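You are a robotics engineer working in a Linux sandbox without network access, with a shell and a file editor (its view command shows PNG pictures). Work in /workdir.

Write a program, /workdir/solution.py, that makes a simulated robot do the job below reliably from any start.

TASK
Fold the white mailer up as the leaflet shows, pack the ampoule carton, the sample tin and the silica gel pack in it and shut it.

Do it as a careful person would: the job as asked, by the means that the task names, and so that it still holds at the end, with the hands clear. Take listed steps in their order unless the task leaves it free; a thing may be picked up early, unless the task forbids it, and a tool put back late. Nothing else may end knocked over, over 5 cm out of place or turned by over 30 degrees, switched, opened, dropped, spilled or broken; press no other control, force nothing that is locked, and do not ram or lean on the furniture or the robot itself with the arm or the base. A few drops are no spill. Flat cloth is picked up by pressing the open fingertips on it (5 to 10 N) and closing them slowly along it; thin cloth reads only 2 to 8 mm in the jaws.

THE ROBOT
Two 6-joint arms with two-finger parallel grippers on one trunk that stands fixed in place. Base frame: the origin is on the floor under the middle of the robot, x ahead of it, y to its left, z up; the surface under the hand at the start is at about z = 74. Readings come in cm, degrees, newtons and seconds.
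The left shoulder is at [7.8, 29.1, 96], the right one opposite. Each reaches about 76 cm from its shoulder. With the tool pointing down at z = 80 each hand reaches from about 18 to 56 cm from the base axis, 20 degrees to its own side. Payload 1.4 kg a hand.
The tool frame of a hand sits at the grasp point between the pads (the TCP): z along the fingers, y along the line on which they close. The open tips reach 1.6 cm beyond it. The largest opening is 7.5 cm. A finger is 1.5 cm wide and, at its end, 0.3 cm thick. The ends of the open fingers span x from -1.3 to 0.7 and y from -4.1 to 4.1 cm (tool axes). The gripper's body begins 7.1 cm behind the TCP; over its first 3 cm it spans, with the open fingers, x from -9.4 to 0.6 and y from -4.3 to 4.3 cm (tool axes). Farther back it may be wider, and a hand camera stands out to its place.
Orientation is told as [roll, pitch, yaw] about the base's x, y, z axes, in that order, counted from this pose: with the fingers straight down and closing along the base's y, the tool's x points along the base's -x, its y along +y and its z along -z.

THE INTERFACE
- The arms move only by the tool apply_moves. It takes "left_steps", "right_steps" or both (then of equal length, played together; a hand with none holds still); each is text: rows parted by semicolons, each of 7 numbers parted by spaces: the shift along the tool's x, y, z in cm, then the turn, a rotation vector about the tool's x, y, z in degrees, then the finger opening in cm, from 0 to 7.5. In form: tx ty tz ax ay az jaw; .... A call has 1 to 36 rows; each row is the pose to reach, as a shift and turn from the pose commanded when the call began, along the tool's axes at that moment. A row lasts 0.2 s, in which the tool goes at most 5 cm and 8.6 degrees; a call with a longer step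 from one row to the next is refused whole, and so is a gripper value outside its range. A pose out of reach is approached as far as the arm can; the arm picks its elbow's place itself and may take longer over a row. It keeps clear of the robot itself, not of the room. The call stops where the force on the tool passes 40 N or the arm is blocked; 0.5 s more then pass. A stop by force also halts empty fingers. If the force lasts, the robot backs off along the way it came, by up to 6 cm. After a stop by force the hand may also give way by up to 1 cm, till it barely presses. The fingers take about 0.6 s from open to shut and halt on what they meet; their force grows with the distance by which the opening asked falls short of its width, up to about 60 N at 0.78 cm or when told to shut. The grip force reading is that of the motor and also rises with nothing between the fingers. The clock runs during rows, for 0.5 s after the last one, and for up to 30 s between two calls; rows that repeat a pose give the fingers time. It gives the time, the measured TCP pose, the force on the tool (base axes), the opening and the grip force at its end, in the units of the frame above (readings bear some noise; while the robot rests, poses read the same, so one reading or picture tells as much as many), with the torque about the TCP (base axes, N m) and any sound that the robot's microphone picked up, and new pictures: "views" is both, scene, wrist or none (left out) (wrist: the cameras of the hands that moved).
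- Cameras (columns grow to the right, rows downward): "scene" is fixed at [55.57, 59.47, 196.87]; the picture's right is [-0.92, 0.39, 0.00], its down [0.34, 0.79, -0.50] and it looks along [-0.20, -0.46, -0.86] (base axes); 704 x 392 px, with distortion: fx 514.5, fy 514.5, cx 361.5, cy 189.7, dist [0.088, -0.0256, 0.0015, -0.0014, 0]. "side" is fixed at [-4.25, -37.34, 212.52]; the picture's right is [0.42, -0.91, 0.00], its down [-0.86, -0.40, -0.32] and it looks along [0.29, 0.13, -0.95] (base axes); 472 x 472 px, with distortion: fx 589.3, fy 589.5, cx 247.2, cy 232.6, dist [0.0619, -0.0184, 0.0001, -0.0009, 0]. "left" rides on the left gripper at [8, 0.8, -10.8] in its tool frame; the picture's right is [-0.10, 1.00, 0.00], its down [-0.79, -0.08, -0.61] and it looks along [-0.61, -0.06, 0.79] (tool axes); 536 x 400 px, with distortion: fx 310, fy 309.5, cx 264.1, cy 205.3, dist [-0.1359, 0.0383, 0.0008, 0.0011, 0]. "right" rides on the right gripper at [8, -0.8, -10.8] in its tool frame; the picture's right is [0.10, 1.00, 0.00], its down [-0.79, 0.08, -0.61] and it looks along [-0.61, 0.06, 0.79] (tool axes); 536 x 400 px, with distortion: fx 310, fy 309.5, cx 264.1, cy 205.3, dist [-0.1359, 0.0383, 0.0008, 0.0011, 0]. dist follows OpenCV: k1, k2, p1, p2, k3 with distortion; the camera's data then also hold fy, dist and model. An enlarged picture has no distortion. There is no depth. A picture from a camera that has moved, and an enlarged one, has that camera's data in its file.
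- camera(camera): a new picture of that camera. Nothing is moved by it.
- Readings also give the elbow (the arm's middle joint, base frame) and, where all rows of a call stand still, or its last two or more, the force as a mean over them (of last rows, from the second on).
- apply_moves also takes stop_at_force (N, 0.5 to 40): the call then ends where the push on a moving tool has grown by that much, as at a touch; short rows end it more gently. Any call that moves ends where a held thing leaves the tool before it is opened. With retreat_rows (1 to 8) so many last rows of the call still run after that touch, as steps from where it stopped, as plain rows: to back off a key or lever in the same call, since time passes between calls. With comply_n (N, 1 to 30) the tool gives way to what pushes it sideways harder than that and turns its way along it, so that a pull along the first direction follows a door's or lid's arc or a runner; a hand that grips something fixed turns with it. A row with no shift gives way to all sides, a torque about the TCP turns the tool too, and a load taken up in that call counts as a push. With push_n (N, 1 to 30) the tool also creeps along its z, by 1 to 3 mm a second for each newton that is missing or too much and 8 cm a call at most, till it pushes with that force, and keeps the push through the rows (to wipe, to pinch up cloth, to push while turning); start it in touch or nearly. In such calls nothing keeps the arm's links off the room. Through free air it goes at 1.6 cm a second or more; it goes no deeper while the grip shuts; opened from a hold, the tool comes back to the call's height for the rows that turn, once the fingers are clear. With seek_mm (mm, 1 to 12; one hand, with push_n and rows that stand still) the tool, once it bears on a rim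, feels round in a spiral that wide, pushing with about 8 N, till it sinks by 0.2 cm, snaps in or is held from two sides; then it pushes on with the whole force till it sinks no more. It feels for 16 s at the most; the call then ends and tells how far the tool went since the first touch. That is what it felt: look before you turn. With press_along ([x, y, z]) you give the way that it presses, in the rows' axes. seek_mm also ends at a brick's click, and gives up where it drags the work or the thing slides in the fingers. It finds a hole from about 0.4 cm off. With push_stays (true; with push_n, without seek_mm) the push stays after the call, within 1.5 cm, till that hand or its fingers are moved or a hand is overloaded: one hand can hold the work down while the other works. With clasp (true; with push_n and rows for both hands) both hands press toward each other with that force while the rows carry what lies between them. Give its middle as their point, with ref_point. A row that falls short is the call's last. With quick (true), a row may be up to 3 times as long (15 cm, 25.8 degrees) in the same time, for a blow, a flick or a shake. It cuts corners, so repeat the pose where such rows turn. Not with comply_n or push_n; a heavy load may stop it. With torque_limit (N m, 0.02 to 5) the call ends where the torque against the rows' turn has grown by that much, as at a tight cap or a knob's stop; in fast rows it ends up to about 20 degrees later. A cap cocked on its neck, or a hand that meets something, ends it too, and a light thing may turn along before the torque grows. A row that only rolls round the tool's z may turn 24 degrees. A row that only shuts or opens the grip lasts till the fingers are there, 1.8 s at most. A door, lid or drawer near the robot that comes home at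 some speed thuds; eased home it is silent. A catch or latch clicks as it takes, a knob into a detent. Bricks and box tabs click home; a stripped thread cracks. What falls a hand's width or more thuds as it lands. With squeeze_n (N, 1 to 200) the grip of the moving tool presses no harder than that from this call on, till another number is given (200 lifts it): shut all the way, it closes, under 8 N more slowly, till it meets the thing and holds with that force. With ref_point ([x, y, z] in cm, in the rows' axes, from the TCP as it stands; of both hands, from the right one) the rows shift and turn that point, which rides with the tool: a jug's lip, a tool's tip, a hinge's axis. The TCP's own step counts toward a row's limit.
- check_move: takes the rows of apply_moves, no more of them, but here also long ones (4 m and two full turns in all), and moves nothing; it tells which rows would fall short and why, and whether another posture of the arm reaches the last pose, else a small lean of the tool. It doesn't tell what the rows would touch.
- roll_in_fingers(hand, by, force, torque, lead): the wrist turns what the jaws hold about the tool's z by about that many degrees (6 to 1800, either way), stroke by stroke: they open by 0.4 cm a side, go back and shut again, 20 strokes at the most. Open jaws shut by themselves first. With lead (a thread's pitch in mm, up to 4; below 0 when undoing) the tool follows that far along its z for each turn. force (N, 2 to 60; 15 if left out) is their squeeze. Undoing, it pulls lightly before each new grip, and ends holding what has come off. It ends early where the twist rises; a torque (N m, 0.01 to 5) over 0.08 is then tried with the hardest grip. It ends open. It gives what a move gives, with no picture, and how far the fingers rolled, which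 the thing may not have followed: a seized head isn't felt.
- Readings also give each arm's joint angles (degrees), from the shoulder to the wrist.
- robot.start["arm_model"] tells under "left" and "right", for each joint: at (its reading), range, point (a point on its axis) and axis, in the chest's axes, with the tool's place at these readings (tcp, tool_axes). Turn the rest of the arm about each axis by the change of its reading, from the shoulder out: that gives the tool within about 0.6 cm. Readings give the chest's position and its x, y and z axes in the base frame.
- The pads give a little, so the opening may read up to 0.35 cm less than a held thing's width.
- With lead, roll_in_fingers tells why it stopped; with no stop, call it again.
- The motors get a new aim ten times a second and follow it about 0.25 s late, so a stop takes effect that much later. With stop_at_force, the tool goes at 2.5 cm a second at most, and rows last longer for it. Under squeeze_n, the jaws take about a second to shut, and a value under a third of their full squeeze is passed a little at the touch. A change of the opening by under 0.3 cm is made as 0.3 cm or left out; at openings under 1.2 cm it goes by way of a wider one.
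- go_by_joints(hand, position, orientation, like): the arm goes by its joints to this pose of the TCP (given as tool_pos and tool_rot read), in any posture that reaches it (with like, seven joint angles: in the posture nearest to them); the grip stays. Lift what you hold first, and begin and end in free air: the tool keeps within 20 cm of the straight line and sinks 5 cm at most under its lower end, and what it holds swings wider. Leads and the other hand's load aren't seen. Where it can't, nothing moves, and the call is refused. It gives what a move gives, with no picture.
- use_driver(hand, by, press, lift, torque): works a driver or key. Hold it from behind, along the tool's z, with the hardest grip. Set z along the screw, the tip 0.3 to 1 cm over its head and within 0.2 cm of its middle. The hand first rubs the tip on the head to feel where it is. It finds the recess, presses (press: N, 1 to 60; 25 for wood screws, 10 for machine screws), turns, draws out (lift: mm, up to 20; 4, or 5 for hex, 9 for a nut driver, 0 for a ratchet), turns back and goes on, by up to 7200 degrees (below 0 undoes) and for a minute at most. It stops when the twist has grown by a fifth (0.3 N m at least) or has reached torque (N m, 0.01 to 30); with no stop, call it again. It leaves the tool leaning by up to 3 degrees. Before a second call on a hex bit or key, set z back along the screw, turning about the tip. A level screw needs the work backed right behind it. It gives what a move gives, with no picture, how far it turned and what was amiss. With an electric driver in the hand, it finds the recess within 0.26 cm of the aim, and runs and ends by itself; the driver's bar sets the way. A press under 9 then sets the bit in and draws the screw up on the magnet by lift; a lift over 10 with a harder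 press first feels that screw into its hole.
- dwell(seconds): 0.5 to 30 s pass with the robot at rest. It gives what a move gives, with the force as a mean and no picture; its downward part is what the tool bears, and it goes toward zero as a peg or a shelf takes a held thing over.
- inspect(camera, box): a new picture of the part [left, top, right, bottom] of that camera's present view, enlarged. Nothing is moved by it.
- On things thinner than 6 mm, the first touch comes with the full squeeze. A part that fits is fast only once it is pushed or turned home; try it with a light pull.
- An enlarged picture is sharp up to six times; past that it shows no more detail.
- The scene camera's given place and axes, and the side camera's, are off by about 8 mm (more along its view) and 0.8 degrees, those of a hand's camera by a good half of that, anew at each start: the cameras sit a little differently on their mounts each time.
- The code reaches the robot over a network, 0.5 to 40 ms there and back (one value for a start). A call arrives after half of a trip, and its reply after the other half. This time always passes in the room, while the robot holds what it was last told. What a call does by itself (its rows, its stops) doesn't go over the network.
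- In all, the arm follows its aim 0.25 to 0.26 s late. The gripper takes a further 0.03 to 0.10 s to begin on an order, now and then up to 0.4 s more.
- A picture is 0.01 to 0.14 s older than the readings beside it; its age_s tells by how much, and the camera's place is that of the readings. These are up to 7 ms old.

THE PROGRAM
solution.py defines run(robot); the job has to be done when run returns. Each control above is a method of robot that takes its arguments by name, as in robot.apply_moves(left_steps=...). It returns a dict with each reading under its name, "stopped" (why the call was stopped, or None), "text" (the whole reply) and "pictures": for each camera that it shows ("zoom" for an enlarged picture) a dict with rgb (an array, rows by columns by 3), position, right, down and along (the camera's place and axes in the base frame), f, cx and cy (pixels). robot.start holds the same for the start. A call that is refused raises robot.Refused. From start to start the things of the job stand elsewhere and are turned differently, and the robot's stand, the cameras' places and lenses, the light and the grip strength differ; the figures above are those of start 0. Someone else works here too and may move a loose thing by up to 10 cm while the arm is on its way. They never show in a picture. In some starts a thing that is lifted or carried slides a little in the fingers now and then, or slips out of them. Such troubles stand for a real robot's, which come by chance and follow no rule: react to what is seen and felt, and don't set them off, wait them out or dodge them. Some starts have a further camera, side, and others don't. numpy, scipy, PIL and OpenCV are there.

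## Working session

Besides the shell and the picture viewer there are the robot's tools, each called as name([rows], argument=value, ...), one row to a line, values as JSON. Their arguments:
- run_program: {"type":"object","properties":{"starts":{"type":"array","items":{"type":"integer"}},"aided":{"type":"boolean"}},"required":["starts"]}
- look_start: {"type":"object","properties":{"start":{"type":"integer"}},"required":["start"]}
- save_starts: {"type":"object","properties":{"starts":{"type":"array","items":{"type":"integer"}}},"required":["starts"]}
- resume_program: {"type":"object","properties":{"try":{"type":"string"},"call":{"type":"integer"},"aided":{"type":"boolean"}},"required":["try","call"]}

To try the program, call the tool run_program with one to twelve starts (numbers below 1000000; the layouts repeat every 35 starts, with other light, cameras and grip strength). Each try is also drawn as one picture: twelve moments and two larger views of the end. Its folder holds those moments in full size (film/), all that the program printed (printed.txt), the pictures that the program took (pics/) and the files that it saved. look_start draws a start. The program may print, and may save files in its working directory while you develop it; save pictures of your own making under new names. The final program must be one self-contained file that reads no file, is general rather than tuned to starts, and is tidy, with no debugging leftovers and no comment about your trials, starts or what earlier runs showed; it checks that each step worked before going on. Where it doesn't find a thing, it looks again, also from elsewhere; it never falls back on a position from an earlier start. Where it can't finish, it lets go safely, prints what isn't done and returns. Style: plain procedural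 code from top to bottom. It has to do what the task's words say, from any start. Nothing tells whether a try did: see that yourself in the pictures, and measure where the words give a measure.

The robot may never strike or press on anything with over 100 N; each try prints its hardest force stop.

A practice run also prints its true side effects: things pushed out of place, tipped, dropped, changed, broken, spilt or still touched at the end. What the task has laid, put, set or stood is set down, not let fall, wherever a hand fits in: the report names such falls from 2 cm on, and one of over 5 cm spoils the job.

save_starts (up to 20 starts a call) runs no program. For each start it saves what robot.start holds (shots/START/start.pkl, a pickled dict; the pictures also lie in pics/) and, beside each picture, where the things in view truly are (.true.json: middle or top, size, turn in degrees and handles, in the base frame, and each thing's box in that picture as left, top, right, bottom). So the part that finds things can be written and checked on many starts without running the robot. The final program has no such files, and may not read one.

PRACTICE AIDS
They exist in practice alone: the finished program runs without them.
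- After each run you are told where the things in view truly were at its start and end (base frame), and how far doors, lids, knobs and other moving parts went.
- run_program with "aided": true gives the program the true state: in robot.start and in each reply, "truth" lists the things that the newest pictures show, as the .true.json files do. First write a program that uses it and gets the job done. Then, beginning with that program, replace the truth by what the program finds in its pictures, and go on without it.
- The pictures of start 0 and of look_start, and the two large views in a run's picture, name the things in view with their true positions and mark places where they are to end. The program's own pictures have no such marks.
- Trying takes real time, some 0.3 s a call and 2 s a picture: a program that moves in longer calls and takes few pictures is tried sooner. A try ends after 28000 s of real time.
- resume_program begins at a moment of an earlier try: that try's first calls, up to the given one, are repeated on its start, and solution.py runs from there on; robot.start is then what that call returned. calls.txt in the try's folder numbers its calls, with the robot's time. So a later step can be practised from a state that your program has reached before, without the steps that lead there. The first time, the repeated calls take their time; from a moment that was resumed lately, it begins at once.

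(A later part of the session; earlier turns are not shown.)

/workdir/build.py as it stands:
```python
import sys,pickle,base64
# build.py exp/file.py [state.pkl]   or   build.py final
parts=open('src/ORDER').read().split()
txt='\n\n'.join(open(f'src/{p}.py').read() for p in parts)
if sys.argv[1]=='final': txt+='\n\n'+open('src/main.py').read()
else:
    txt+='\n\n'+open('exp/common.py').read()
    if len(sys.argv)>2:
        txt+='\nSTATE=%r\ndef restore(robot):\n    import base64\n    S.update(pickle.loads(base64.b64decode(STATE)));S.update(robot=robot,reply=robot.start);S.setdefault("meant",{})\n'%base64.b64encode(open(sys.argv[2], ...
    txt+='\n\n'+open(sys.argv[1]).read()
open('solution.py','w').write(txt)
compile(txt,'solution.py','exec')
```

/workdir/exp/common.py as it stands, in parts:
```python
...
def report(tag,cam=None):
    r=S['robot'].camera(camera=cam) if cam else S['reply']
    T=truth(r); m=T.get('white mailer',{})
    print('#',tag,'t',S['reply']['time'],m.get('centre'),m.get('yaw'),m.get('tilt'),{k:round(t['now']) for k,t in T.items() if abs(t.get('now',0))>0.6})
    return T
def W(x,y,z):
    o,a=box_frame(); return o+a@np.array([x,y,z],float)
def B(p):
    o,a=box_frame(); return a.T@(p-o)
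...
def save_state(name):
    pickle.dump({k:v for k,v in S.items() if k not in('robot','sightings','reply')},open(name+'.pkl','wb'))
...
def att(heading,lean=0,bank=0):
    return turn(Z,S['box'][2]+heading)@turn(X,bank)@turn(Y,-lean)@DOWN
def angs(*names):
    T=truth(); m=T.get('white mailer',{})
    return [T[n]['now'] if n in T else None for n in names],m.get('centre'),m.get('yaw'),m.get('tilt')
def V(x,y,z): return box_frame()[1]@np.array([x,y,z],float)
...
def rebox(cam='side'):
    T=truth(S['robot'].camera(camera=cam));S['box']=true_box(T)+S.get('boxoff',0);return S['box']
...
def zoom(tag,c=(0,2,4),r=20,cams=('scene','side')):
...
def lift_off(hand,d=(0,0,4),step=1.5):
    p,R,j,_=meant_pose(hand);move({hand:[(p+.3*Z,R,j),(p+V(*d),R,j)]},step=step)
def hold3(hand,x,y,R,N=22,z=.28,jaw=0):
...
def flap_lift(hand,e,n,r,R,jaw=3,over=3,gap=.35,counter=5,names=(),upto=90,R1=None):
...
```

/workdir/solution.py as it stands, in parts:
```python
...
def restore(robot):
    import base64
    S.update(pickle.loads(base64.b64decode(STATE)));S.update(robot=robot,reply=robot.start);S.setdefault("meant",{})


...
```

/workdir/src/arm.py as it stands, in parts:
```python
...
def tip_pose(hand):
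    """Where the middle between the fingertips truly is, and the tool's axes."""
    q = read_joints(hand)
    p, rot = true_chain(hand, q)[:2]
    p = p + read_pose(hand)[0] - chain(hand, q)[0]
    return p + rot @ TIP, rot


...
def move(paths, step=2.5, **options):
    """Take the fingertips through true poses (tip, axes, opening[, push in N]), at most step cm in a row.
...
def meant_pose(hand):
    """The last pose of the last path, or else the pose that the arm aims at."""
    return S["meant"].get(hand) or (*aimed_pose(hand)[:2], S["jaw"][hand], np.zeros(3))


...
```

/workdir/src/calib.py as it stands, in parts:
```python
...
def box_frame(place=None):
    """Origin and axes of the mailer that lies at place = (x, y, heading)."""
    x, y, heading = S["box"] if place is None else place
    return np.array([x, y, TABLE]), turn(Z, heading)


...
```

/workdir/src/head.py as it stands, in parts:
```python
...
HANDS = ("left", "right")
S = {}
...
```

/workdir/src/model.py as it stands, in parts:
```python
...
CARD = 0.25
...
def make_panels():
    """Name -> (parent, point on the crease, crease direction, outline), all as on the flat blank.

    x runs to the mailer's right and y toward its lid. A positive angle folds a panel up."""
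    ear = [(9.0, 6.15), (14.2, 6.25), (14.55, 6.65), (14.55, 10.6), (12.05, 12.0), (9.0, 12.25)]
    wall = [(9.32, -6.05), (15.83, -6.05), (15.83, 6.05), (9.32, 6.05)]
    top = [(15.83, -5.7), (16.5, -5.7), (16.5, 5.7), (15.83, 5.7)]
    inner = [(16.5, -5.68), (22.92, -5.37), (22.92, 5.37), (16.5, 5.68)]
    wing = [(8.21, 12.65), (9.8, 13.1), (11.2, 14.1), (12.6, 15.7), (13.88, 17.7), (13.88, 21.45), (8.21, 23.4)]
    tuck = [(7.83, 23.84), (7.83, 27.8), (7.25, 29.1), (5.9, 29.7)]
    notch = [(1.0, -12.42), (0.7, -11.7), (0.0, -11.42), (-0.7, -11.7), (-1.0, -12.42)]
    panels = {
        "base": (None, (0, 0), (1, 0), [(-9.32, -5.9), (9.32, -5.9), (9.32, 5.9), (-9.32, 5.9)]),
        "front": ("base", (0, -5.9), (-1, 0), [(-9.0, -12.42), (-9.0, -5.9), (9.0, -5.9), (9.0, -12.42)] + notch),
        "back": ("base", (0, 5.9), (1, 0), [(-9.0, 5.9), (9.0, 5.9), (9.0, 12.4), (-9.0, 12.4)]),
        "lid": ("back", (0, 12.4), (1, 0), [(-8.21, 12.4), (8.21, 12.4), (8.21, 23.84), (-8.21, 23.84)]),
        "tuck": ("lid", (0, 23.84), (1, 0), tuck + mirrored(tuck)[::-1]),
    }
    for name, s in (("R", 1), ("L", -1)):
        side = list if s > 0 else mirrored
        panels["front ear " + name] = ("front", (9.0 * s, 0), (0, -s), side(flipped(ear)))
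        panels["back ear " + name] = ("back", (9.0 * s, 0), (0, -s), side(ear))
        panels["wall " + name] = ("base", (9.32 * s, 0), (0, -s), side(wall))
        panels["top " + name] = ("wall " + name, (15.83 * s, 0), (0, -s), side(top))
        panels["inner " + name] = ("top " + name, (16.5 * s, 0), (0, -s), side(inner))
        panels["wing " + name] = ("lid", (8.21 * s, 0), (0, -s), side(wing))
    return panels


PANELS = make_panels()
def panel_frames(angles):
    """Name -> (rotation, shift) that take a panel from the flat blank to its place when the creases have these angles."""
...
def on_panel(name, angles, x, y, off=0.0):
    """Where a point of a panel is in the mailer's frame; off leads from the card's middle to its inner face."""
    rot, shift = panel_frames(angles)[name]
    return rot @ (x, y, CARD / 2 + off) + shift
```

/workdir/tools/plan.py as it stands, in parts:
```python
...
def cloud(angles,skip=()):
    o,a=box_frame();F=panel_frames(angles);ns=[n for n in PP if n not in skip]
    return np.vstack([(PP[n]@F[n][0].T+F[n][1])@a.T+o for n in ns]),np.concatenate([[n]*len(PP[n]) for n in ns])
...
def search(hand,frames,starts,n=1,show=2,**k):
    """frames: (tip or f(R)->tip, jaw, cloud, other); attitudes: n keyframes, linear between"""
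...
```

```bash
cd /workdir; cat exp/common.py; cat exp/f1.py exp/f2.py exp/f3.py
```

```text
import pickle, time
np.set_printoptions(precision=2, suppress=True, linewidth=160)
def truth(reply=None):
    return {t['name'].replace('white mailer ',''):t for t in (reply or S['reply']).get('truth',[])}
def true_box(T):
    m=T['white mailer'];c=np.array(m['centre']);a0=m['yaw'];es=[0];ws=[20]
    for k,t in T.items():
        if 'outer wall' in k:
            d=np.array(t['pivot'])-c; sg=1 if 'right' in k else -1
            es.append(wrap(np.degrees(np.arctan2(sg*d[1],sg*d[0]))-a0));ws.append(d@d)
    return np.r_[c[:2],a0+np.average(es,weights=ws)]
def report(tag,cam=None):
    r=S['robot'].camera(camera=cam) if cam else S['reply']
    T=truth(r); m=T.get('white mailer',{})
    print('#',tag,'t',S['reply']['time'],m.get('centre'),m.get('yaw'),m.get('tilt'),{k:round(t['now']) for k,t in T.items() if abs(t.get('now',0))>0.6})
    return T
def W(x,y,z):
    o,a=box_frame(); return o+a@np.array([x,y,z],float)
def B(p):
    o,a=box_frame(); return a.T@(p-o)
def hands(tag=''):
    for h in HANDS:
        p,r=tip_pose(h);print('  ',tag,h,'tip',B(p),'aim',B(aimed_pose(h)[0]),'F',S['reply'][h+'_contact_force'],'w',S['reply'][h+'_width'],S['reply']['stopped'] or '')
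def extra():
    for l in S['reply']['text'].split('\n'):
        if not l.startswith(('left_','right_','time','chest','head','left joints','right joints')): print('   >>',l)
def save_state(name):
    pickle.dump({k:v for k,v in S.items() if k not in('robot','sightings','reply')},open(name+'.pkl','wb'))
def quick_calibration():
    S['box']=true_box(truth());S['lays']=[S['box'].copy()];S['sightings']=[]
    c=np.r_[S['box'][:2],TABLE]
    for hand,s in (('left',1),('right',-1)):
        other=HANDS[s>0]
        swing(other,[26,-s*28,92],from_rpy([0,0,0]))
        for k,(roll,pitch,yaw,z) in enumerate([(0,0,-30,88),(20,-10,-70,82),(-20,-30,-40,80),(-10,15,-80,84),(10,10,10,81),(15,-25,20,84)]):
            R=from_rpy([s*roll,pitch,s*yaw]);d=R@np.array([-.35,0,.93]);cam=R@np.array([8,0,-12.4])
            p=c-cam-d*(74-z-cam[2])/d[2];p[2]=z;p[0]=max(p[0],26)
            try: swing(hand,p,R,7.5,views='wrist')
            except Trouble as e: print(e);continue
            sh=shot_of(hand,S['reply']['pictures'][hand]);sh['tips']=fingertips_in(sh)
            ok=sight_blank(sh,[40,40,30,20,20,12,8,5,3,3,3])
            if ok:S['sightings'].append(sh)
            else: print('not sighted',hand,k)
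    swing('right',[26,-28,92],from_rpy([0,0,0]))
    sh=look('scene')
    if sight_blank(sh,[12,12,8,5,3,3]):S['sightings'].append(sh)
    b=S['box'].copy();calibrate()
    print('true',b,'fit',S['box'],np.array([s['misfit'] for s in S['sightings']]),[s.get('tips') is not None for s in S['sightings']])
    for k,v in S['error'].items():print(k,v)
def att(heading,lean=0,bank=0):
    return turn(Z,S['box'][2]+heading)@turn(X,bank)@turn(Y,-lean)@DOWN
def angs(*names):
    T=truth(); m=T.get('white mailer',{})
    return [T[n]['now'] if n in T else None for n in names],m.get('centre'),m.get('yaw'),m.get('tilt')
def V(x,y,z): return box_frame()[1]@np.array([x,y,z],float)
def tip_corners(R,jaw):
    return np.array([[x,s*(jaw/2+y),0] for x in(-.67,.67) for s in(1,-1) for y in(0,.3)])@R.T
def edge_lift(hand,e,n,r,R,jaw=3,N=4,upto=60,names=(),stepv=.6,cam='side'):
    C=tip_corners(R,jaw);low=C[C[:,2]<C[:,2].min()+.3];off=-Z*C[:,2].min()-n*(low@n).max()
    p=W(*e,0)+off
    move({hand:[(p-1.0*n+4*Z,R,jaw)]});move({hand:[(p-1.0*n+.8*Z,R,jaw),(p-1.0*n-.15*Z,R,jaw),(p-1.0*n-.15*Z,R,jaw)]},step=.7)
    z0=tip_pose(hand)[0][2]-p[2];print('z0 %.2f'%z0,S['reply'][hand+'_contact_force']);p=p+z0*Z
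    move({hand:[(p-1.0*n-.1*Z,R,jaw),(p-.12*Z,R,jaw,3*n),(p-.12*Z,R,jaw,(N+3)*n),(p-.12*Z,R,jaw,(N+3)*n)]},step=.4);report('at edge',cam)
    def at(a):
        a=np.radians(a);return (p+r*(1-np.cos(a))*n+r*np.sin(a)*Z,R,jaw,N*np.cos(a)*n)
    print('   0',n@(tip_pose(hand)[0]-p),tip_pose(hand)[0][2]-p[2],S['reply'][hand+'_contact_force'])
    a0=0
    for a1 in [a for a in (6,15,30,45,60,75) if a<=upto]:
        move({hand:[at(a) for a in np.linspace(a0,a1,4)[1:]]},step=stepv);a0=a1
        d=tip_pose(hand)[0]-at(a1)[0]
        print('  ',a1,'%.2f %.2f'%(n@d,d[2]),S['reply'][hand+'_contact_force'],angs(*names))
    q=at(a0)[0]
    move({hand:[(q+1.5*Z-n,R,jaw),(q+3*Z-3*n,R,jaw)]},step=1);report('free',cam)
    return p
def hold(hand,x,y,R,depth=.5,z=.28):
    move({hand:[(W(x,y,z+4),R,0),(W(x,y,z+.9),R,0)]},step=1.5)
    move({hand:[(W(x,y,z-depth),R,0)]},step=.3)
    print('hold',B(tip_pose(hand)[0]),S['reply'][hand+'_contact_force'])
def edge_lift2(hand,e,n,r,R,jaw=3,over=2,upto=60,names=(),stepv=.6,cam='side',steps=(6,12,20,30,45,60,75),free=True):
    C=tip_corners(R,jaw);low=C[C[:,2]<C[:,2].min()+.3];off=-Z*C[:,2].min()-n*(low@n).max()
    p=W(*e,0)+off
    move({hand:[(p-.8*n+4*Z,R,jaw),(p-.8*n+1*Z,R,jaw)]});move({hand:[(p-.8*n-.2*Z,R,jaw)]},step=.3)
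    z0=tip_pose(hand)[0][2]-p[2];print('z0 %.2f'%z0,S['reply'][hand+'_contact_force']);p=p+z0*Z
    move({hand:[(p-.8*n-.05*Z,R,jaw),(p+over*n+.0*Z,R,jaw)]},step=.4);report('at edge',cam)
    def at(a):
        a=np.radians(a);return (p+(r*(1-np.cos(a))+over*np.cos(a))*n+r*np.sin(a)*Z,R,jaw)
    d=tip_pose(hand)[0]-p
    print('   0','%.2f %.2f'%(n@d,d[2]),S['reply'][hand+'_contact_force'])
    a0=0
    for a1 in [a for a in steps if a<=upto]:
        move({hand:[at(a) for a in np.linspace(a0,a1,3)[1:]]},step=stepv);a0=a1
        d=tip_pose(hand)[0]-p
        print('  ',a1,'%.2f %.2f'%(n@d,d[2]),S['reply'][hand+'_contact_force'],angs(*names))
    q=at(a0)[0]
    if free: move({hand:[(q+1.5*Z-n,R,jaw),(q+3*Z-3*n,R,jaw)]},step=1);report('free',cam)
    return p
def resync(hand):
    p,r=read_pose(hand);S['reply']=S['robot'].go_by_joints(hand=hand,position=[float(v) for v in p],orientation=[float(v) for v in to_rpy(r)]);S['aim'][hand]=(p,r);S['meant'].pop(hand,None)
def rebox(cam='side'):
    T=truth(S['robot'].camera(camera=cam));S['box']=true_box(T)+S.get('boxoff',0);return S['box']
def drag(goal,N=5,span=10.5):
    b=S['box'];da=wrap(goal[2]-b[2]);c0=np.r_[b[:2],TABLE+.28];c1=np.r_[goal[:2],TABLE+.28]
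    R={h:from_rpy([0,-12,-s*20]) for h,s in(('left',1),('right',-1))}
    def at(t,dz): return {h:(c0+t*(c1-c0)+turn(Z,da*(t-.5))@Y*s*span+dz*Z,R[h],0) for h,s in(('left',1),('right',-1))}
    def go(L,**k): return move({h:[p[h] for p in L] for h in HANDS},**k)
    go([at(0,8),at(0,.8)]);go([at(0,-.1)],step=.3)
    p0={h:tip_pose(h)[0] for h in HANDS}
    go([at(t,-.1) for t in np.r_[0,0,np.linspace(0,1,7),1,1]],step=.7,push_n=N,press_along=[float(v) for v in S['aim']['left'][1].T@-Z])
    p1={h:tip_pose(h)[0] for h in HANDS};F=[S['reply'][h+'_contact_force'] for h in HANDS]
    go([at(1,4)])
    for h in HANDS:resync(h)
    ang=lambda p:np.degrees(np.arctan2(*(p['left']-p['right'])[1::-1]))
    b=b.copy();rebox()
    print('drag want',goal-b,'got',S['box']-b,'tips',(p1['left']+p1['right']-p0['left']-p0['right'])[:2]/2,ang(p1)-ang(p0),F)
def contact(name,angles,x,y,R,jaw=0,face=-1,finger=0):
    rot=box_frame()[1]@panel_frames(angles)[name][0];n=rot[:,2]*face
    C=tip_corners(R,jaw)
    if finger: C=C[(C@R[:,1])*finger>0];off=-R[:,1]*finger*jaw/2;C=C+off
    else: off=0
    return W(*on_panel(name,angles,x,y,face*CARD/2))+off-n*(C@n).min()
def line(hand,tag,*names):
    print('  ',tag,B(tip_pose(hand)[0]),S['reply'][hand+'_contact_force'],*angs(*names))
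def snap(tag,cams=('scene','side')):
    for c in cams:
        r=S['robot'].camera(camera=c);cv2.imwrite('v_%s_%s.png'%(tag,c),r['pictures'][c]['rgb'][...,::-1])
        if c=='side':
            T=truth(r); m=T.get('white mailer',{})
            print('#',tag,'t',S['reply']['time'],m.get('centre'),m.get('yaw'),m.get('tilt'),{k:round(t['now']) for k,t in T.items() if abs(t.get('now',0))>0.6})
def zoom(tag,c=(0,2,4),r=20,cams=('scene','side')):
    ims=[]
    for cam in cams:
        key='cam_'+cam
        if key not in S: S[key]=look(cam)
        sh=S[key];P=W(*c);u=project(sh,P)[0];k=r*sh['f'][0]/np.linalg.norm(P-sh['pose'][0])
        h,w=sh['rgb'].shape[:2]
        rep=S['robot'].inspect(camera=cam,box=[int(max(0,u[0]-k)),int(max(0,u[1]-k)),int(min(w,u[0]+k)),int(min(h,u[1]+k))])
        im=rep['pictures']['zoom']['rgb'];ims.append(cv2.resize(im,(int(500*im.shape[1]/im.shape[0]),500),interpolation=cv2.INTER_AREA))
    cv2.imwrite('z_%s.png'%tag,np.hstack(ims)[...,::-1])
def edge_lift3(hand,e,n,r,R,jaw=3,over=2.5,gap=.5,slope=.08,names=(),stepv=.6,steps=(6,12,20,30,45)):
    C=tip_corners(R,jaw);low=C[C[:,2]<C[:,2].min()+.3];off=-Z*C[:,2].min()-n*(low@n).max()
    p=W(*e,0)+off
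    move({hand:[(p-gap*n+4*Z,R,jaw),(p-gap*n+.8*Z,R,jaw)]})
    d=tip_pose(hand)[0]-(p-gap*n+.8*Z);print('hover err',n@d,d[2]);c=-n*(n@d)
    move({hand:[(p+c-gap*n-.2*Z,R,jaw)]},step=.3)
    d=tip_pose(hand)[0]-p;z0=d[2];print('down %.2f %.2f'%(n@d,z0),S['reply'][hand+'_contact_force']);p=p+z0*Z
    move({hand:[(p+c-gap*n-.08*Z,R,jaw),(p+over*n+(slope*(over+gap)-.08)*Z,R,jaw)]},step=.4);report('at edge','side')
    def at(a):
        a=np.radians(a);return (p+(r*(1-np.cos(a))+over*np.cos(a))*n+(r*np.sin(a)+slope*(over+gap)*np.cos(a))*Z,R,jaw)
    d=tip_pose(hand)[0]-p
    print('   0','%.2f %.2f'%(n@d,d[2]),S['reply'][hand+'_contact_force'])
    a0=0
    for a1 in steps:
        move({hand:[at(a) for a in np.linspace(a0,a1,3)[1:]]},step=stepv);a0=a1
        d=tip_pose(hand)[0]-p
        print('  ',a1,'%.2f %.2f'%(n@d,d[2]),S['reply'][hand+'_contact_force'],angs(*names))
    return p
def hold2(hand,x,y,R,N=25,z=.28,jaw=0):
    p=W(x,y,z)-Z*tip_corners(R,jaw)[:,2].min()
    move({hand:[(p+4*Z,R,jaw),(p+.7*Z,R,jaw)]},step=1.5)
    move({hand:[(p-.1*Z,R,jaw)]},step=.3);b=B(tip_pose(hand)[0]);f=S['reply'][hand+'_contact_force']
    move({hand:[(p,R,jaw,-N*Z)]},step=.3)
    print('hold',b,f,B(tip_pose(hand)[0]),S['reply'][hand+'_contact_force'],'aim',B(aimed_pose(hand)[0]))
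def edge_lift4(hand,e,n,r,R,jaw=3,over=2.5,gap=.4,slope=0,names=(),angles=(4,8,14,22,32,45),pause=0):
    C=tip_corners(R,jaw);low=C[C[:,2]<C[:,2].min()+.3];off=-Z*C[:,2].min()-n*(low@n).max()
    p=W(*e,0)+off
    move({hand:[(p-gap*n+3*Z,R,jaw),(p-gap*n+.8*Z,R,jaw)]})
    move({hand:[(p-gap*n-.25*Z,R,jaw)]},step=.3)
    d=tip_pose(hand)[0]-p;z0=d[2];f=S['reply'][hand+'_contact_force'];p=p+z0*Z
    def at(a):
        a=np.radians(a);return (p+(r*(1-np.cos(a))+over*np.cos(a))*n+(r*np.sin(a)+slope*(over+gap)*np.cos(a))*Z,R,jaw)
    push=[(p+(-gap+t*(over+gap))*n+(slope*t*(over+gap)-.08)*Z,R,jaw) for t in np.linspace(0,1,7)]
    move({hand:push+[push[-1]]*pause+[at(a) for a in angles]},step=4)
    r=S['robot'].camera(camera='side');T=truth(r)
    print('lift down %.2f %.2f'%(n@d,z0),f,'end',S['reply'][hand+'_contact_force'],[T.get(k,{}).get('now') for k in names],T['white mailer']['centre'],T['white mailer']['yaw'])
    return [T.get(k,{}).get('now') for k in names]
def squeeze_lift(hand,e,n,r,R,jaw=4,over=4,gap=.4,counter=6,names=(),angles=(8,14,22,32,45),slow=.9,verbose=True):
    other=HANDS[hand=='left'];hp,hR,hj,hF=meant_pose(other)
    C=tip_corners(R,jaw);low=C[C[:,2]<C[:,2].min()+.3];off=-Z*C[:,2].min()-n*(low@n).max()
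    p=W(*e,0)+off
    move({hand:[(p-gap*n+3*Z,R,jaw),(p-gap*n+.8*Z,R,jaw)]})
    move({hand:[(p-gap*n-.25*Z,R,jaw)]},step=.3)
    d=tip_pose(hand)[0]-p;z0=d[2];print('down %.2f %.2f'%(n@d,z0),S['reply'][hand+'_contact_force']);p=p+z0*Z
    def show(tag):
        if verbose:
            d=tip_pose(hand)[0]-p;print('  ',tag,'%.2f %.2f'%(n@d,d[2]),S['reply'][hand+'_contact_force'],S['reply'][other+'_contact_force'],angs(*names))
    move({hand:[(p-gap*n-.05*Z,R,jaw),(p+over*n+.02*over*Z,R,jaw)],other:[(hp,hR,hj,hF),(hp,hR,hj,hF-counter*n)]},step=.4);report('at edge','side');show(0)
    move({hand:[(p+over*n+(.02*over+slow)*Z,R,jaw)]},step=.12);show('slow')
    def at(a):
        a=np.radians(a);return (p+(r*(1-np.cos(a))+over*np.cos(a))*n+(r*np.sin(a)+.25)*Z,R,jaw)
    for a in angles:
        move({hand:[at(a)],other:[(hp,hR,hj,hF-counter*n*np.interp(a,[17,45],[1,.4]))]},step=.4);show(a)
    move({other:[(hp,hR,hj,hF)]})
    return p

def see_box(hand):
    from scipy.optimize import least_squares
    sh=look(hand)
    if not sight_blank(sh,[30,20,12,8,5,3,3]): print('no sight');return
    u,ins=project(sh,OUTLINE,sh['sighted']);P=OUTLINE[ins]
    f=lambda b:(project(sh,P@box_frame(b)[1].T+box_frame(b)[0])[0]-u[ins]).ravel()
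    r=least_squares(f,S['box']);print('seen',hand,r.x,'rms',np.sqrt(np.mean(r.fun**2)));return r.x
def stroke(hand,poses,tag,*names,step=.6):
    move({hand:poses},step=step);line(hand,tag,*names)
def lift_off(hand,d=(0,0,4),step=1.5):
    p,R,j,_=meant_pose(hand);move({hand:[(p+.3*Z,R,j),(p+V(*d),R,j)]},step=step)
def hold3(hand,x,y,R,N=22,z=.28,jaw=0):
    p=W(x,y,z)
    move({hand:[(p+4*Z,R,jaw),(p+1*Z,R,jaw)]},step=1.5)
    move({hand:[(p,R,jaw),(p,R,jaw,-6*Z)]},step=.3);b=B(tip_pose(hand)[0]);f=S['reply'][hand+'_contact_force']
    push=-6*Z
    for want in(14,N):
        miss=want*Z-S['reply'][hand+'_contact_force'];miss[:2]*=.6;push=push-miss
        move({hand:[(p,R,jaw,push)]},step=.3)
    print('hold',b,f,B(tip_pose(hand)[0]),S['reply'][hand+'_contact_force'],'push',push)
def flap_lift(hand,e,n,r,R,jaw=3,over=3,gap=.35,counter=5,names=(),upto=90,R1=None):
    other=HANDS[hand=='left'];hp,hR,hj,hF=meant_pose(other)
    C=tip_corners(R,jaw);low=C[C[:,2]<C[:,2].min()+.3];off=-Z*C[:,2].min()-n*(low@n).max()
    p=W(*e,0)+off
    move({hand:[(p-gap*n+3*Z,R,jaw),(p-gap*n+.8*Z,R,jaw)]})
    move({hand:[(p-gap*n-.25*Z,R,jaw)]},step=.3)
    d=tip_pose(hand)[0]-p;z0=d[2];print('down %.2f %.2f'%(n@d,z0),S['reply'][hand+'_contact_force']);p=p+z0*Z
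    def show(tag):
        d=tip_pose(hand)[0]-p;print('  ',tag,'%.2f %.2f'%(n@d,d[2]),S['reply'][hand+'_contact_force'],S['reply'][other+'_contact_force'],angs(*names))
    move({hand:[(p-gap*n-.05*Z,R,jaw),(p+over*n+.02*over*Z,R,jaw)],other:[(hp,hR,hj,hF),(hp,hR,hj,hF-counter*n)]},step=.4);report('at edge','side');show(0)
    move({hand:[(p+over*n+(.02*over+.9)*Z,R,jaw)]},step=.12)
    def at(a):
        rr=r-np.interp(a,[45,80],[0,1]);o=np.interp(a,[0,40,70],[over,.75*over,1]);a=np.radians(a)
        return (p+(r-rr*np.cos(a)+o)*n+(rr*np.sin(a)+.25*np.cos(a))*Z,R,jaw)
    a0=10
    for a1 in(45,upto):
        aa=np.linspace(a0,a1,6)[1:];a0=a1
        move({hand:[at(a) for a in aa],other:[(hp,hR,hj,hF-counter*n*np.interp(a,[25,70],[1,0])) for a in aa]},step=.5);show(a1)
    return p
def probe(hand,e,n,R,jaw,over,tag):
    C=tip_corners(R,jaw);low=C[C[:,2]<C[:,2].min()+.3];off=-Z*C[:,2].min()-n*(low@n).max()
    p=W(*e,0)+off
    move({hand:[(p-.5*n+3*Z,R,jaw),(p-.5*n+.8*Z,R,jaw)]})
    move({hand:[(p-.5*n-.1*Z,R,jaw)]},step=.3)
    for o in over:
        move({hand:[(p+o*n-.05*Z,R,jaw)]},step=.3);d=tip_pose(hand)[0]-p;print(tag,o,'%.2f %.2f'%(n@d,d[2]),S['reply'][hand+'_contact_force'])
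    sh=look(hand);u=project(sh,W(*e,0))[0]
    z=look(hand,[u[0]-50,u[1]-50,u[0]+50,u[1]+40]);im=z['rgb'].copy()
    for q in [*(tip_pose(hand)[0]+tip_corners(tip_pose(hand)[1],jaw))]:cv2.circle(im,tuple(project(z,q)[0].astype(int)),2,(255,0,0),-1)
    for t in(-2,-1,0,1,2):cv2.circle(im,tuple(project(z,W(*e,.25)+t*cross(n,Z))[0].astype(int)),2,(0,0,255),-1)
    cv2.imwrite('z_%s.png'%tag,im[...,::-1])
    move({hand:[(p-.5*n,R,jaw),(p-.5*n+3*Z,R,jaw)]},step=1)
def run(robot):
    restore(robot)
    move({'right':[(W(14,-10,8),att(135,0,0),5)]})
    hold2('left',0,4.3,att(0,35,-22),N=22)
    rebox()
    probe('right',(3,-12.42),V(0,1,0),att(175,-3,-10),4,(.3,1,1.7,2.4),'f3')
    probe('right',(7.5,-12.42),V(0,1,0),att(175,-3,-10),4,(.3,1,1.7,2.4),'f7')
    move({'right':[(W(14,-10,5),att(90,0,10),3)]})
    probe('right',(14.55,-8.6),V(-1,0,0),att(90,0,10),3,(.3,1,1.7),'ear')
def run(robot):
    restore(robot)
    move({'right':[(W(12,-10,8),att(135,0,0),5)]})
    S['boxoff']=np.array([.24,-.55,.19]);rebox()
    hold2('left',-2,2,att(0,35,-20),N=22)
    N=('front wall','right front ear')
    rebox()
    move({'right':[(W(14,-9,5),att(90,0,14),3)]})
    squeeze_lift('right',(14.55,-8.2),V(-1,0,0),5.55,att(90,0,14),jaw=3,names=N,over=2.2,gap=.35,counter=3,angles=(22,32,44))
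    p,R,j,_=meant_pose('right');move({'right':[(p+V(3,0,0),R,j),(p+V(3,0,3),R,j)]},step=1);report('free','side')
    save_state('s2');print('calls so far',S['reply']['time'])
    rebox()
    R=att(175,0,-30);jaw=3
    move({'right':[(W(12,-13,6),R,jaw)]})
    squeeze_lift('right',(11.7,-12.1),V(0,1,0),6.2,R,jaw=jaw,names=N,over=2.5,gap=.35,counter=4,angles=(14,22,32,44))
    zoom('a',(10,-10,2),8)
    p,R,j,_=meant_pose('right');move({'right':[(p+V(0,-5,-1),R,j),(p+V(0,-5,3),R,j)]},step=1);report('free','side')
def run(robot):
    restore(robot)
    S['boxoff']=np.array([.24,-.55,.19]);rebox()
    move({'left':[(W(-14,8,6),att(90,20,-12),3)]})
    move({'right':[(W(1,17,6),att(118,35,0),0)]})
    hold3('right',1,17.5,att(118,35,0),N=22)
    N=('back wall','lid','left lid wing')
    rebox()
    flap_lift('left',(-13.88,18.7),V(1,0,0),5.67,att(90,20,-14),jaw=3,names=N,over=3.2,counter=6)
    p,R,j,_=meant_pose('left');move({'left':[(p+V(-5,0,0),R,j),(p+V(-7,0,2),R,j)]},step=1);report('free','side')
    lift_off('right');move({'right':[(W(1,-1.5,5),att(183,24,-35),0)]})
    hold3('right',1,-1.5,att(183,24,-35),N=22);rebox()
    save_state('s2');print('time',S['reply']['time'])
    K=[(95,12,-56),(80,0,-50),(90,0,-35)];A=lambda t:att(*[np.interp(t,[0,90,168],[k[i] for k in K]) for i in range(3)])
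    move({'left':[(W(-17,18.5,5),A(0),0)]});move({'left':[(W(-13.5,18.5,.7),A(0),0),(W(-9.5,18.5,.7),A(0),0)]},step=1);line('left','under',*N)
    def at(th):
        return (contact('lid',{'back':th},-6.8,18.5,A(th)),A(th),0)
    stroke('left',[(W(-6.8,18.5,.8),A(0),0)],'in',*N,step=.4)
    a0=6
    for a1 in(20,45,70,90,110,125):
        stroke('left',[at(t) for t in np.linspace(a0,a1,5)[1:]],a1,*N,step=1);a0=a1;print('      ',S['reply']['right_contact_force'])
    zoom('a')
    p,R,j,_=meant_pose('right');move({'right':[(p+.5*Z,R,j),(p+V(20,-4,2.5),R,j)]},step=1.5);report('holder away','side')
    for a1 in(140,155,168):
        stroke('left',[at(t) for t in np.linspace(a0,a1,5)[1:]],a1,*N,step=1);a0=a1
    zoom('b')
    stroke('left',[at(t) for t in np.linspace(a0,75,12)[1:]],'back',*N,step=2);report('free','side')
```

```bash
cd /workdir; cat tools/plan.py tools/shape.py tools/env.py tools/mont.py; ls runs | tail -5; ls runs/037_start5; cat runs/037_start5/calls.txt | tail -30
```

```text
exec(open('/workdir/tools/env.py').read());exec(open('/workdir/tools/shape.py').read())
from scipy.optimize import minimize
load('/workdir/runs/024_start5/s1.pkl');S['error']={h:ERROR_MEAN.copy() for h in HANDS};S['box']=np.array([38.5,0,-90.])
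def _pts(poly,g=.8):
    P=np.array(poly,float);o=[]
    for a,b in zip(P,np.roll(P,-1,0)):
        n=max(1,int(np.linalg.norm(b-a)/.5));o+=list(a+np.outer(np.arange(n)/n,b-a))
    for x in np.arange(P[:,0].min()+.4,P[:,0].max(),g):
        for y in np.arange(P[:,1].min()+.4,P[:,1].max(),g):
            if cv2.pointPolygonTest(P.astype('f4'),(x,y),False)>0:o.append([x,y])
    return np.c_[np.array(o),np.full(len(o),CARD/2)]
PP={n:_pts(p[3]) for n,p in PANELS.items()}
def cloud(angles,skip=()):
    o,a=box_frame();F=panel_frames(angles);ns=[n for n in PP if n not in skip]
    return np.vstack([(PP[n]@F[n][0].T+F[n][1])@a.T+o for n in ns]),np.concatenate([[n]*len(PP[n]) for n in ns])
_H={}
def hulls(jaw):
    jaw=round(jaw,1)
    if jaw not in _H:
        P=hand_pieces(jaw);P['wrist']=boxpts((-8.4,-.4),(-4,4),(-15,-27))
        _H[jaw]={n:(v-TIP,np.unique(ConvexHull(v-TIP).equations.round(4),axis=0)) for n,v in P.items()}
    return _H[jaw]
def verts(tip,R,jaw): return np.vstack([v for v,_ in hulls(jaw).values()])@R.T+tip
def handcloud(tip,R,jaw):
    o=[]
    for v,_ in hulls(jaw).values():
        i,j=np.triu_indices(len(v),1);k=slice(None,None,1+len(i)//60);o+=[v,(v[i[k]]+v[j[k]])/2]
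    return np.vstack(o)@R.T+tip
Q={}
def ik(hand,tip,R):
    q,m=solve(hand,tip,R,Q.get(hand,S['arm'][hand]['at']).copy(),25)
    if m<.05:Q[hand]=q
    L=S['arm'][hand]['limits'];return q,m,np.minimum(q-L[:,0],L[:,1]-q).min()
def score(hand,tip,R,jaw,cl,other=None,slope=.22,cap=1.5,doik=True):
    """worst slack in cm and what causes it"""
    pts,names=cl;loc=(pts-tip)@R;near=np.abs(loc+[0,0,12]).max(1)<17;loc=loc[near];nm=names[near];out=[(3,'free')]
    d=np.minimum(np.linalg.norm(loc-[0,jaw/2,0],axis=1),np.linalg.norm(loc+[0,jaw/2,0],axis=1))
    keep=d>2;loc,nm,d=loc[keep],nm[keep],d[keep];need=np.minimum(slope*(d-1.5),cap)
    if len(loc):
        for n,(v,E) in hulls(jaw).items():
            s=((loc@E[:,:3].T+E[:,3]).max(1)-.12-need)*cap/np.maximum(need,.5);i=s.argmin();out.append((s[i],n+':'+nm[i]))
    Vv=verts(tip,R,jaw);far=np.linalg.norm(Vv-tip,axis=1)>7
    out.append(((Vv[far,2]-TABLE-1.5).min(),'table'));low=Vv[:,2]<93
    if low.any():out.append((Vv[low,0].min()-17,'shelf'))
    if other is not None:
        lo=(handcloud(*other)-tip)@R
        out.append((min((lo@E[:,:3].T+E[:,3]).max(1).min() for v,E in hulls(jaw).values())-2,'other'))
        out.append((np.linalg.norm(tip+R@[-4.8,0,-17]-other[0]-other[1]@[-4.8,0,-17])-17.5,'wrists'))
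    if doik:
        q,m,mg=ik(hand,tip,R);out.append(((mg-10)/6-3*m,'ik'))
    return min(out)
def search(hand,frames,starts,n=1,show=2,**k):
    """frames: (tip or f(R)->tip, jaw, cloud, other); attitudes: n keyframes, linear between"""
    T=np.linspace(0,n-1,len(frames));res=[]
    def atts(v):
        v=v.reshape(n,3);return [[np.interp(t,range(n),v[:,i]) for i in range(3)] for t in T]
    def ev(v):
        return [score(hand,f[0](att(*a)) if callable(f[0]) else f[0],att(*a),*f[1:],**k) for f,a in zip(frames,atts(v))]
    def cost(v):
        s=np.array([e[0] for e in ev(v)]);return np.log(np.exp(-3*np.minimum(s,1.5)).sum())/3+.002*np.abs(np.diff(v.reshape(n,3),axis=0)).sum()
    for s in starts:
        v=np.array(s,float).ravel();v=np.tile(v,n) if len(v)==3 else v
        r=minimize(cost,v,method='Nelder-Mead',options=dict(initial_simplex=np.vstack([v,v+14*np.eye(len(v))]),maxfev=90*n,xatol=1,fatol=.02));res.append((r.fun,r.x))
    for f,v in sorted(res,key=lambda r:r[0])[:show]:print('%.2f'%f,v.reshape(n,3).round().tolist(),' '.join('%.1f(%s)'%e for e in ev(v)))
def check(hand,frames,A,**k):
    print(' '.join('%.1f(%s)'%score(hand,f[0],att(*a),*f[1:],**k) for f,a in zip(frames,A)))
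def jam(hand,p,R,n):
    q,m,mg=ik(hand,p,R);pts,ax=chain(hand,q)[2:];J=cross(ax,(p-pts)/100).T;C=J@np.diag(1/STIFFNESS)@J.T*100;K=np.linalg.inv(C)
    return 'Kzx/Kxx %.2f  Kxx %.1f  Czx/Cxx %.2f Cxx %.2f ik %.1f %.0f'%(-Z@K@n/(n@K@n),n@K@n,Z@C@n/(n@C@n),n@C@n,m,mg)
def wrist(p,R): return p+R@[-4.8,0,-17]
# hand and arm shape as convex pieces (tool frame, origin at TCP), distances by point sampling / GJK-like
from scipy.spatial import ConvexHull
def boxpts(x,y,z): return np.array([[a,b,c] for a in x for b in y for c in z],float)
def hand_pieces(jaw):
    out={}
    for s in(1,-1):
        j=jaw/2
        sec=lambda d,x0,t:boxpts((x0,.55),(s*j,s*(j+t)),(1.6-d,))
        out['f%d'%s]=np.vstack([sec(0,-.8,.3),sec(2.5,-3.05,.8)])
        out['g%d'%s]=np.vstack([sec(2.5,-3.05,.8),sec(6.7,-6.8,2.7 if jaw<3 else max(.8,2.7-(jaw-3)*.3)),sec(8.7,-7.8,max(.6,3.2-j*.7))])
    out['body']=np.vstack([boxpts((-9.4,.6),(-4.3,4.3),(-7.1,-10.1))])
    c=np.linspace(0,2*np.pi,10,endpoint=False)
    ring=lambda r,z,x=-4.4:np.c_[x+r*np.cos(c),r*np.sin(c),np.full(10,z)]
    out['motor']=np.vstack([ring(3.5,-10),ring(3.5,-19.5)])
    out['stalk']=boxpts((0,7),(-1,1),(-11,-13))
    out['cam']=boxpts((6.3,10.9),(-2.6,2.6),(-9.5,-14))
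    return out
def gjk(A,B):
    """distance between the hulls of two point sets (0 if they overlap)"""
    v=A[0]-B[0];W=[v]
    for _ in range(30):
        w=A[np.argmin(A@v)]-B[np.argmax(B@v)]
        if v@v-v@w<1e-3*np.sqrt(v@v)+1e-9:break
        W=np.array([*W,w]);best=None
        n=len(W)
        for m in range(1<<(n-1),1<<n):
            P=W[[i for i in range(n) if m>>i&1]]
            if len(P)==1:l=np.ones(1)
            else:
                E=P[1:]-P[0];t=np.linalg.solve(E@E.T+1e-12*np.eye(len(E)),-E@P[0]);l=np.r_[1-t.sum(),t]
            if (l>=-1e-9).all():
                u=l@P
                if best is None or u@u<best[0]@best[0]-1e-12:best=(u,P)
        v,W=best
        if v@v<1e-6 or len(W)==4:return 0.
    return np.sqrt(v@v)
import sys,pickle
sys.path.insert(0,'/workdir')
parts=open('/workdir/src/ORDER').read().split()
exec('\n\n'.join(open(f'/workdir/src/{p}.py').read() for p in parts)+'\n'+open('/workdir/exp/common.py').read())
def load(path='/workdir/runs/010_start5/s1.pkl'):
    S.update(pickle.load(open(path,'rb')))
import sys,glob
from PIL import Image,ImageDraw
# usage: mont.py out cols cellw files...
out,cols,w=sys.argv[1],int(sys.argv[2]),int(sys.argv[3]); fs=sys.argv[4:]
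ims=[Image.open(f).convert('RGB') for f in fs]
ims=[m.resize((w,int(m.height*w/m.width)),Image.LANCZOS) for m in ims]
rows=[ims[i:i+cols] for i in range(0,len(ims),cols)]
H=[max(m.height for m in r) for r in rows]
W=Image.new('RGB',(w*cols,sum(H)));y=0;k=0
for r,h in zip(rows,H):
    for i,m in enumerate(r):
        ImageDraw.Draw(m).text((3,3),fs[k].split('/')[-1],fill=(255,255,0));k+=1
        W.paste(m,(i*w,y))
    y+=h
W.save(out)
033_start5
034_start5
035_start5
036_start5
037_start5
calls.txt
film
film.png
pics
printed.txt
s2.pkl
solution.py
z_a.png
z_b.png
73 104.7 s camera
74 106.6 s apply_moves
75 109.4 s apply_moves
76 110.6 s apply_moves
77 112.4 s apply_moves
78 113.2 s apply_moves
79 114.1 s apply_moves
80 114.2 s camera
81 116.1 s apply_moves
82 118.7 s apply_moves
83 120.6 s apply_moves
84 122.2 s apply_moves
85 124.4 s apply_moves
86 126.5 s apply_moves
87 128.7 s apply_moves
88 130.9 s apply_moves
89 132.2 s apply_moves
90 132.3 s camera
91 132.3 s inspect
92 132.4 s camera
93 132.4 s inspect
94 136.6 s apply_moves
95 136.6 s camera
96 138.0 s apply_moves
97 139.4 s apply_moves
98 140.7 s apply_moves
99 140.8 s inspect
100 140.8 s inspect
101 143.7 s apply_moves
102 143.7 s camera
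```

View /workdir/runs/037_start5/z_a.png

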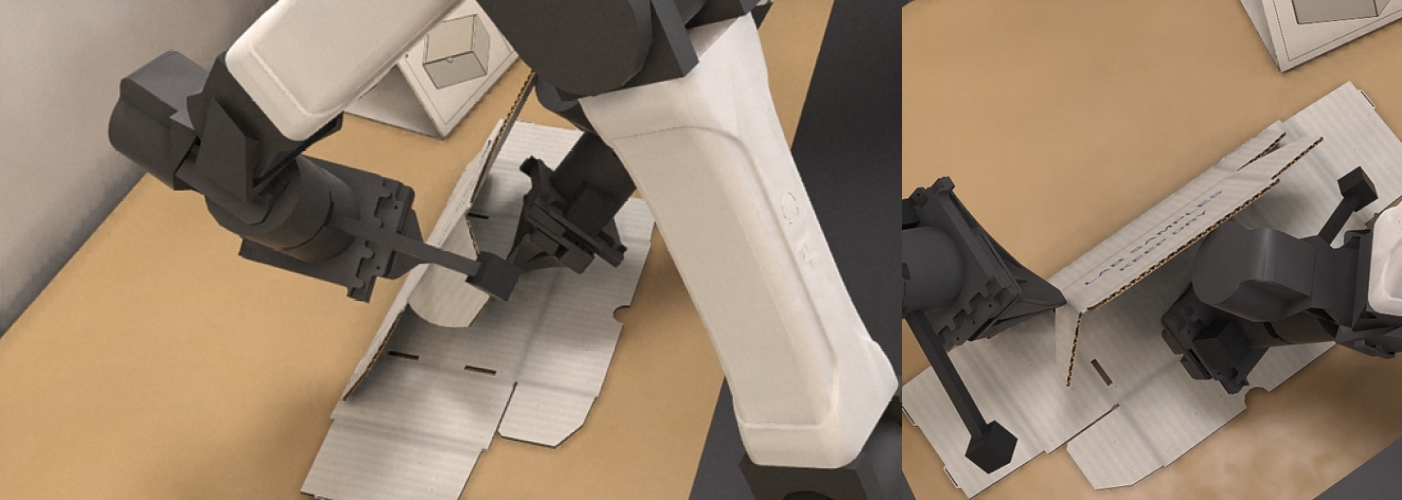

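```bash
cd /workdir; cat runs/037_start5/printed.txt; ls start0/pics; ls pics | head
```

```text
hold [ 0.93 17.45  0.53] [-2.7, -1.8, 10.7] [ 1.22 17.27  0.19] [-4.0, -2.1, 22.2] push [ -2.64  -2.22 -15.3 ]
down -0.39 0.01 [-1.0, 1.0, 5.6]
# at edge t 95.3 [38.6, 0.0, 74.2] -86.0 0 {}
   0 0.66 -0.16 [0.7, 8.1, 3.9] [-3.7, -5.4, 22.3] ([-0.0, 0.0, -0.0], [38.6, 0.0, 74.2], -86.0, 0)
   45 1.85 3.63 [-1.3, 5.3, 0.3] [-3.9, -5.0, 23.2] ([-0.0, 0.0, 40.6], [38.6, 0.0, 74.2], -86.0, 0)
   90 6.48 5.43 [-2.6, 0.1, 8.2] [-4.0, -2.0, 22.1] ([-0.1, 0.1, 98.0], [38.6, 0.0, 74.2], -86.0, 0)
# free t 104.6 [38.6, 0.0, 74.2] -86.0 0 {'left lid wing': 49}
hold [ 1.1  -1.31  0.4 ] [-3.3, -3.5, 10.4] [ 1.47 -1.63 -0.02] [-2.2, -0.6, 18.0] push [ -3.3  -3.  -18. ]
time 114.1
   under [-9.47 18.43  0.85] [-1.3, -0.2, 0.6] [0.0, -0.0, 49.4] [38.8, 0.2, 74.1] -86.0 0
   in [-7.36 18.8   0.45] [-1.2, 3.7, 1.9] [2.4, 0.5, 53.5] [38.9, 0.0, 74.1] -89.0 0
   20 [-7.37 18.32  2.97] [0.2, 0.7, -2.6] [12.4, 4.7, 56.0] [38.9, -0.1, 74.1] -89.0 0
       [-1.7, -1.0, 17.4]
   45 [-7.44 15.94  7.58] [-0.1, 1.4, -2.9] [37.6, 6.3, 53.0] [38.9, -0.1, 74.1] -89.0 0
       [-1.6, -1.2, 18.2]
   70 [-7.36 11.77 10.88] [5.0, 1.1, -1.7] [64.7, 6.3, 51.0] [38.9, -0.1, 74.1] -89.0 0
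       [-3.3, -1.7, 20.3]
   90 [-7.39  7.22 12.04] [3.8, 3.9, -1.1] [87.5, 6.3, 50.1] [38.9, -0.1, 74.1] -89.0 0
       [-4.2, -1.5, 21.6]
   110 [-7.61  2.6  11.65] [4.3, 6.1, 0.5] [109.5, 6.3, 50.1] [38.9, -0.1, 74.1] -89.0 0
       [-3.3, -2.4, 20.4]
   125 [-7.65  1.09 10.3 ] [6.6, 8.1, 2.3] [122.5, -3.6, 50.1] [38.9, -0.1, 74.1] -89.0 0
       [-3.3, -2.0, 21.5]
# holder away t 136.6 [32.0, -5.3, 74.2] -60.0 0 {'left lid wing': 50, 'lid': 1, 'tuck flap': -1, 'back wall': 66}
   140 [-6.83 -3.36  8.8 ] [2.4, 0.3, -1.1] [61.6, 1.1, 49.6] [31.2, -6.2, 74.1] -56.0 0
   155 [-6.74 -5.18  6.29] [0.8, 1.8, 2.5] [51.9, 1.4, 44.4] [30.3, -7.9, 74.2] -53.0 0
   168 [-6.74 -6.36  3.34] [0.5, 1.1, 0.7] [49.0, 1.0, 29.0] [28.6, -11.9, 75.2] -47.0 10
   back [-6.96  9.95 12.24] [-1.3, 0.2, 1.3] [49.4, 0.6, 37.3] [28.5, -12.0, 74.7] -47.0 5
# free t 143.7 [28.5, -12.0, 74.7] -47.0 5 {'right front ear': 2, 'tuck flap': -1, 'back wall': 49, 'left lid wing': 37}
000_left.json
000_left.png
000_right.json
000_right.png
000_scene.json
000_scene.png
000_side.json
000_side.png
```

```bash
cd /workdir
sed -i 's/"base": (None, (0, 0), (1, 0)/"base": (None, (0, -5.9), (1, 0)/' src/model.py
cat >> exp/common.py <<'E'
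def finger_skin(jaw):
    d=np.arange(0,6.8,.15)[:,None];x=.67-np.linspace(0,1,6)*(1.35+.9*d);y=jaw/2+np.interp(d,[0,2.5,6.7],[.3,.8,2.7])+0*x
    return np.vstack([np.c_[x.ravel(),s*y.ravel(),-(d+0*x).ravel()] for s in(1,-1)])
def against(name,angles,x,y,R,jaw=0,face=-1):
    rot,shift=panel_frames(angles)[name];rot=box_frame()[1]@rot
    loc=finger_skin(jaw)@R.T@rot+[x,y,0];poly=np.array(PANELS[name][3],np.float32)
    ins=np.array([cv2.pointPolygonTest(poly,(float(a),float(b)),False)>=0 for a,b in loc[:,:2]])
    return W(*on_panel(name,angles,x,y,face*CARD/2))-face*rot[:,2]*(face*loc[ins,2]).min()
def keyed(T,K): return lambda t:att(*[np.interp(t,T,[k[i] for k in K]) for i in range(3)])
def show(tag,*names):
    a=angs(*names);print('  ',tag,*[x for h in HANDS for x in(h[0],B(tip_pose(h)[0]).round(1),(np.array(S['reply'][h+'_contact_force'])@box_frame()[1]).round())],*a)
E
cat > tmp/p1.py <<'E'
exec(open('/workdir/tools/plan.py').read())
S['box']=np.array([40,0,-90.])
ang=lambda t:{'back':t,'lid':6,'wing L':45,'front':25}
print('side holder')
for x,y in((12.5,1),(14,2),(17,2)):
    fr=[(W(x,y,.3),0,cloud(ang(t),('wall R','top R','inner R','base')),None) for t in(50,80,100,120,140,160,170)]
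    search('right',fr,[(100,10,50),(180,42,0),(135,35,30)],show=1)
E
time python3 tmp/p1.py
```

```text
side holder
1.52 [[77.0, 25.0, 49.0]] 0.3(table) 0.3(table) 0.3(table) 0.3(table) -0.8(f1:back ear R) -1.5(f-1:back ear R) -0.2(f-1:back ear R)
-0.48 [[76.0, 8.0, 47.0]] 1.3(table) 1.3(table) 1.3(table) 0.9(body:wing R) 1.0(f1:back ear R) 1.3(table) 1.3(table)
-0.85 [[109.0, 19.0, 36.0]] 2.1(table) 1.7(body:wing R) 2.1(table) 2.1(table) 2.1(table) 2.1(table) 2.1(table)
real	0m10.125s
user	0m8.164s
sys	0m0.192s
```

```bash
cd /workdir; cat > exp/g1.py <<'E'
def run(robot):
    restore(robot)
    S['boxoff']=np.array([.24,-.55,.19]);rebox()
    move({'left':[(W(-14,8,6),att(90,20,-12),3)],'right':[(W(8,12,6),att(118,35,0),0)]})
    hold3('right',1,17.5,att(118,35,0),N=22)
    N=('front wall','back wall','lid','left lid wing')
    rebox()
    flap_lift('left',(-13.88,18.7),V(1,0,0),5.67,att(90,20,-14),jaw=3,names=N,over=3.2,counter=6,upto=78)
    p,R,j,_=meant_pose('left');move({'left':[(p+V(-5,0,0),R,j),(p+V(-7,0,2),R,j)]},step=1);report('free','side')
    H=att(183,24,-20)
    lift_off('right');move({'right':[(W(1,-8,5),H,0)]})
    hold3('right',1,-8,H,N=22);rebox()
    A=keyed([0,90,168],[(95,12,-56),(80,0,-50),(90,0,-35)])
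    move({'left':[(W(-17,18.5,5),A(0),0)]});move({'left':[(W(-13.5,18.5,.7),A(0),0),(W(-10,18.5,.7),A(0),0)]},step=1);show('under',*N)
    move({'left':[(W(-8.5,18.5,.7),A(0),0),(W(-6.6,18.5,1.2),A(0),0)]},step=.5);show('in',*N)
    at=lambda t:(against('lid',{'base':t},-6.6,18.5,A(t)),A(t),0)
    a0=6
    for a1 in(20,40,58):
        move({'left':[at(t) for t in np.linspace(a0,a1,5)[1:]]},step=1.2);a0=a1;show(a1,*N)
    zoom('a',(0,2,8))
    move({'left':[at(t) for t in np.linspace(a0,8,8)[1:]]+[(W(-6.6,18.5,1.2),A(0),0),(W(-10.5,18.5,.8),A(0),0)]},step=2);report('down','side')
    lift_off('right',(0,0,5));H=att(183,24,-28);move({'right':[(W(1,-1.5,5),H,0)]})
    hold3('right',1,-1.5,H,N=22);rebox()
    move({'left':[(W(-8.5,18.5,.7),A(0),0),(W(-6.6,18.5,1.2),A(0),0)]},step=.5);show('in',*N)
    at=lambda t:(against('lid',{'back':t},-6.6,18.5,A(t)),A(t),0)
    a0=10
    for a1 in(45,104):
        move({'left':[at(t) for t in np.linspace(a0,a1,7)[1:]]},step=1.2);a0=a1;show(a1,*N)
    move({'left':[at(t) for t in np.linspace(a0,42,8)[1:]]},step=2);report('down','side')
    H=att(90,10,45);lift_off('right',(0,0,4));move({'right':[(W(15,0,5),H,0)]})
    hold3('right',15,2,H,N=20);rebox();save_state('s2');print('time',S['reply']['time'])
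    a0=42
    for a1 in(70,95,120,140,155,168):
        move({'left':[at(t) for t in np.linspace(a0,a1,4)[1:]]},step=1.2);a0=a1;show(a1,*N)
    zoom('b')
    move({'left':[at(t) for t in np.linspace(a0,75,12)[1:]]},step=2);report('free','side')
    lift_off('right');save_state('s3');print('time',S['reply']['time'])
E
python3 build.py exp/g1.py runs/024_start5/s1.pkl
```

```text
(no output)
```

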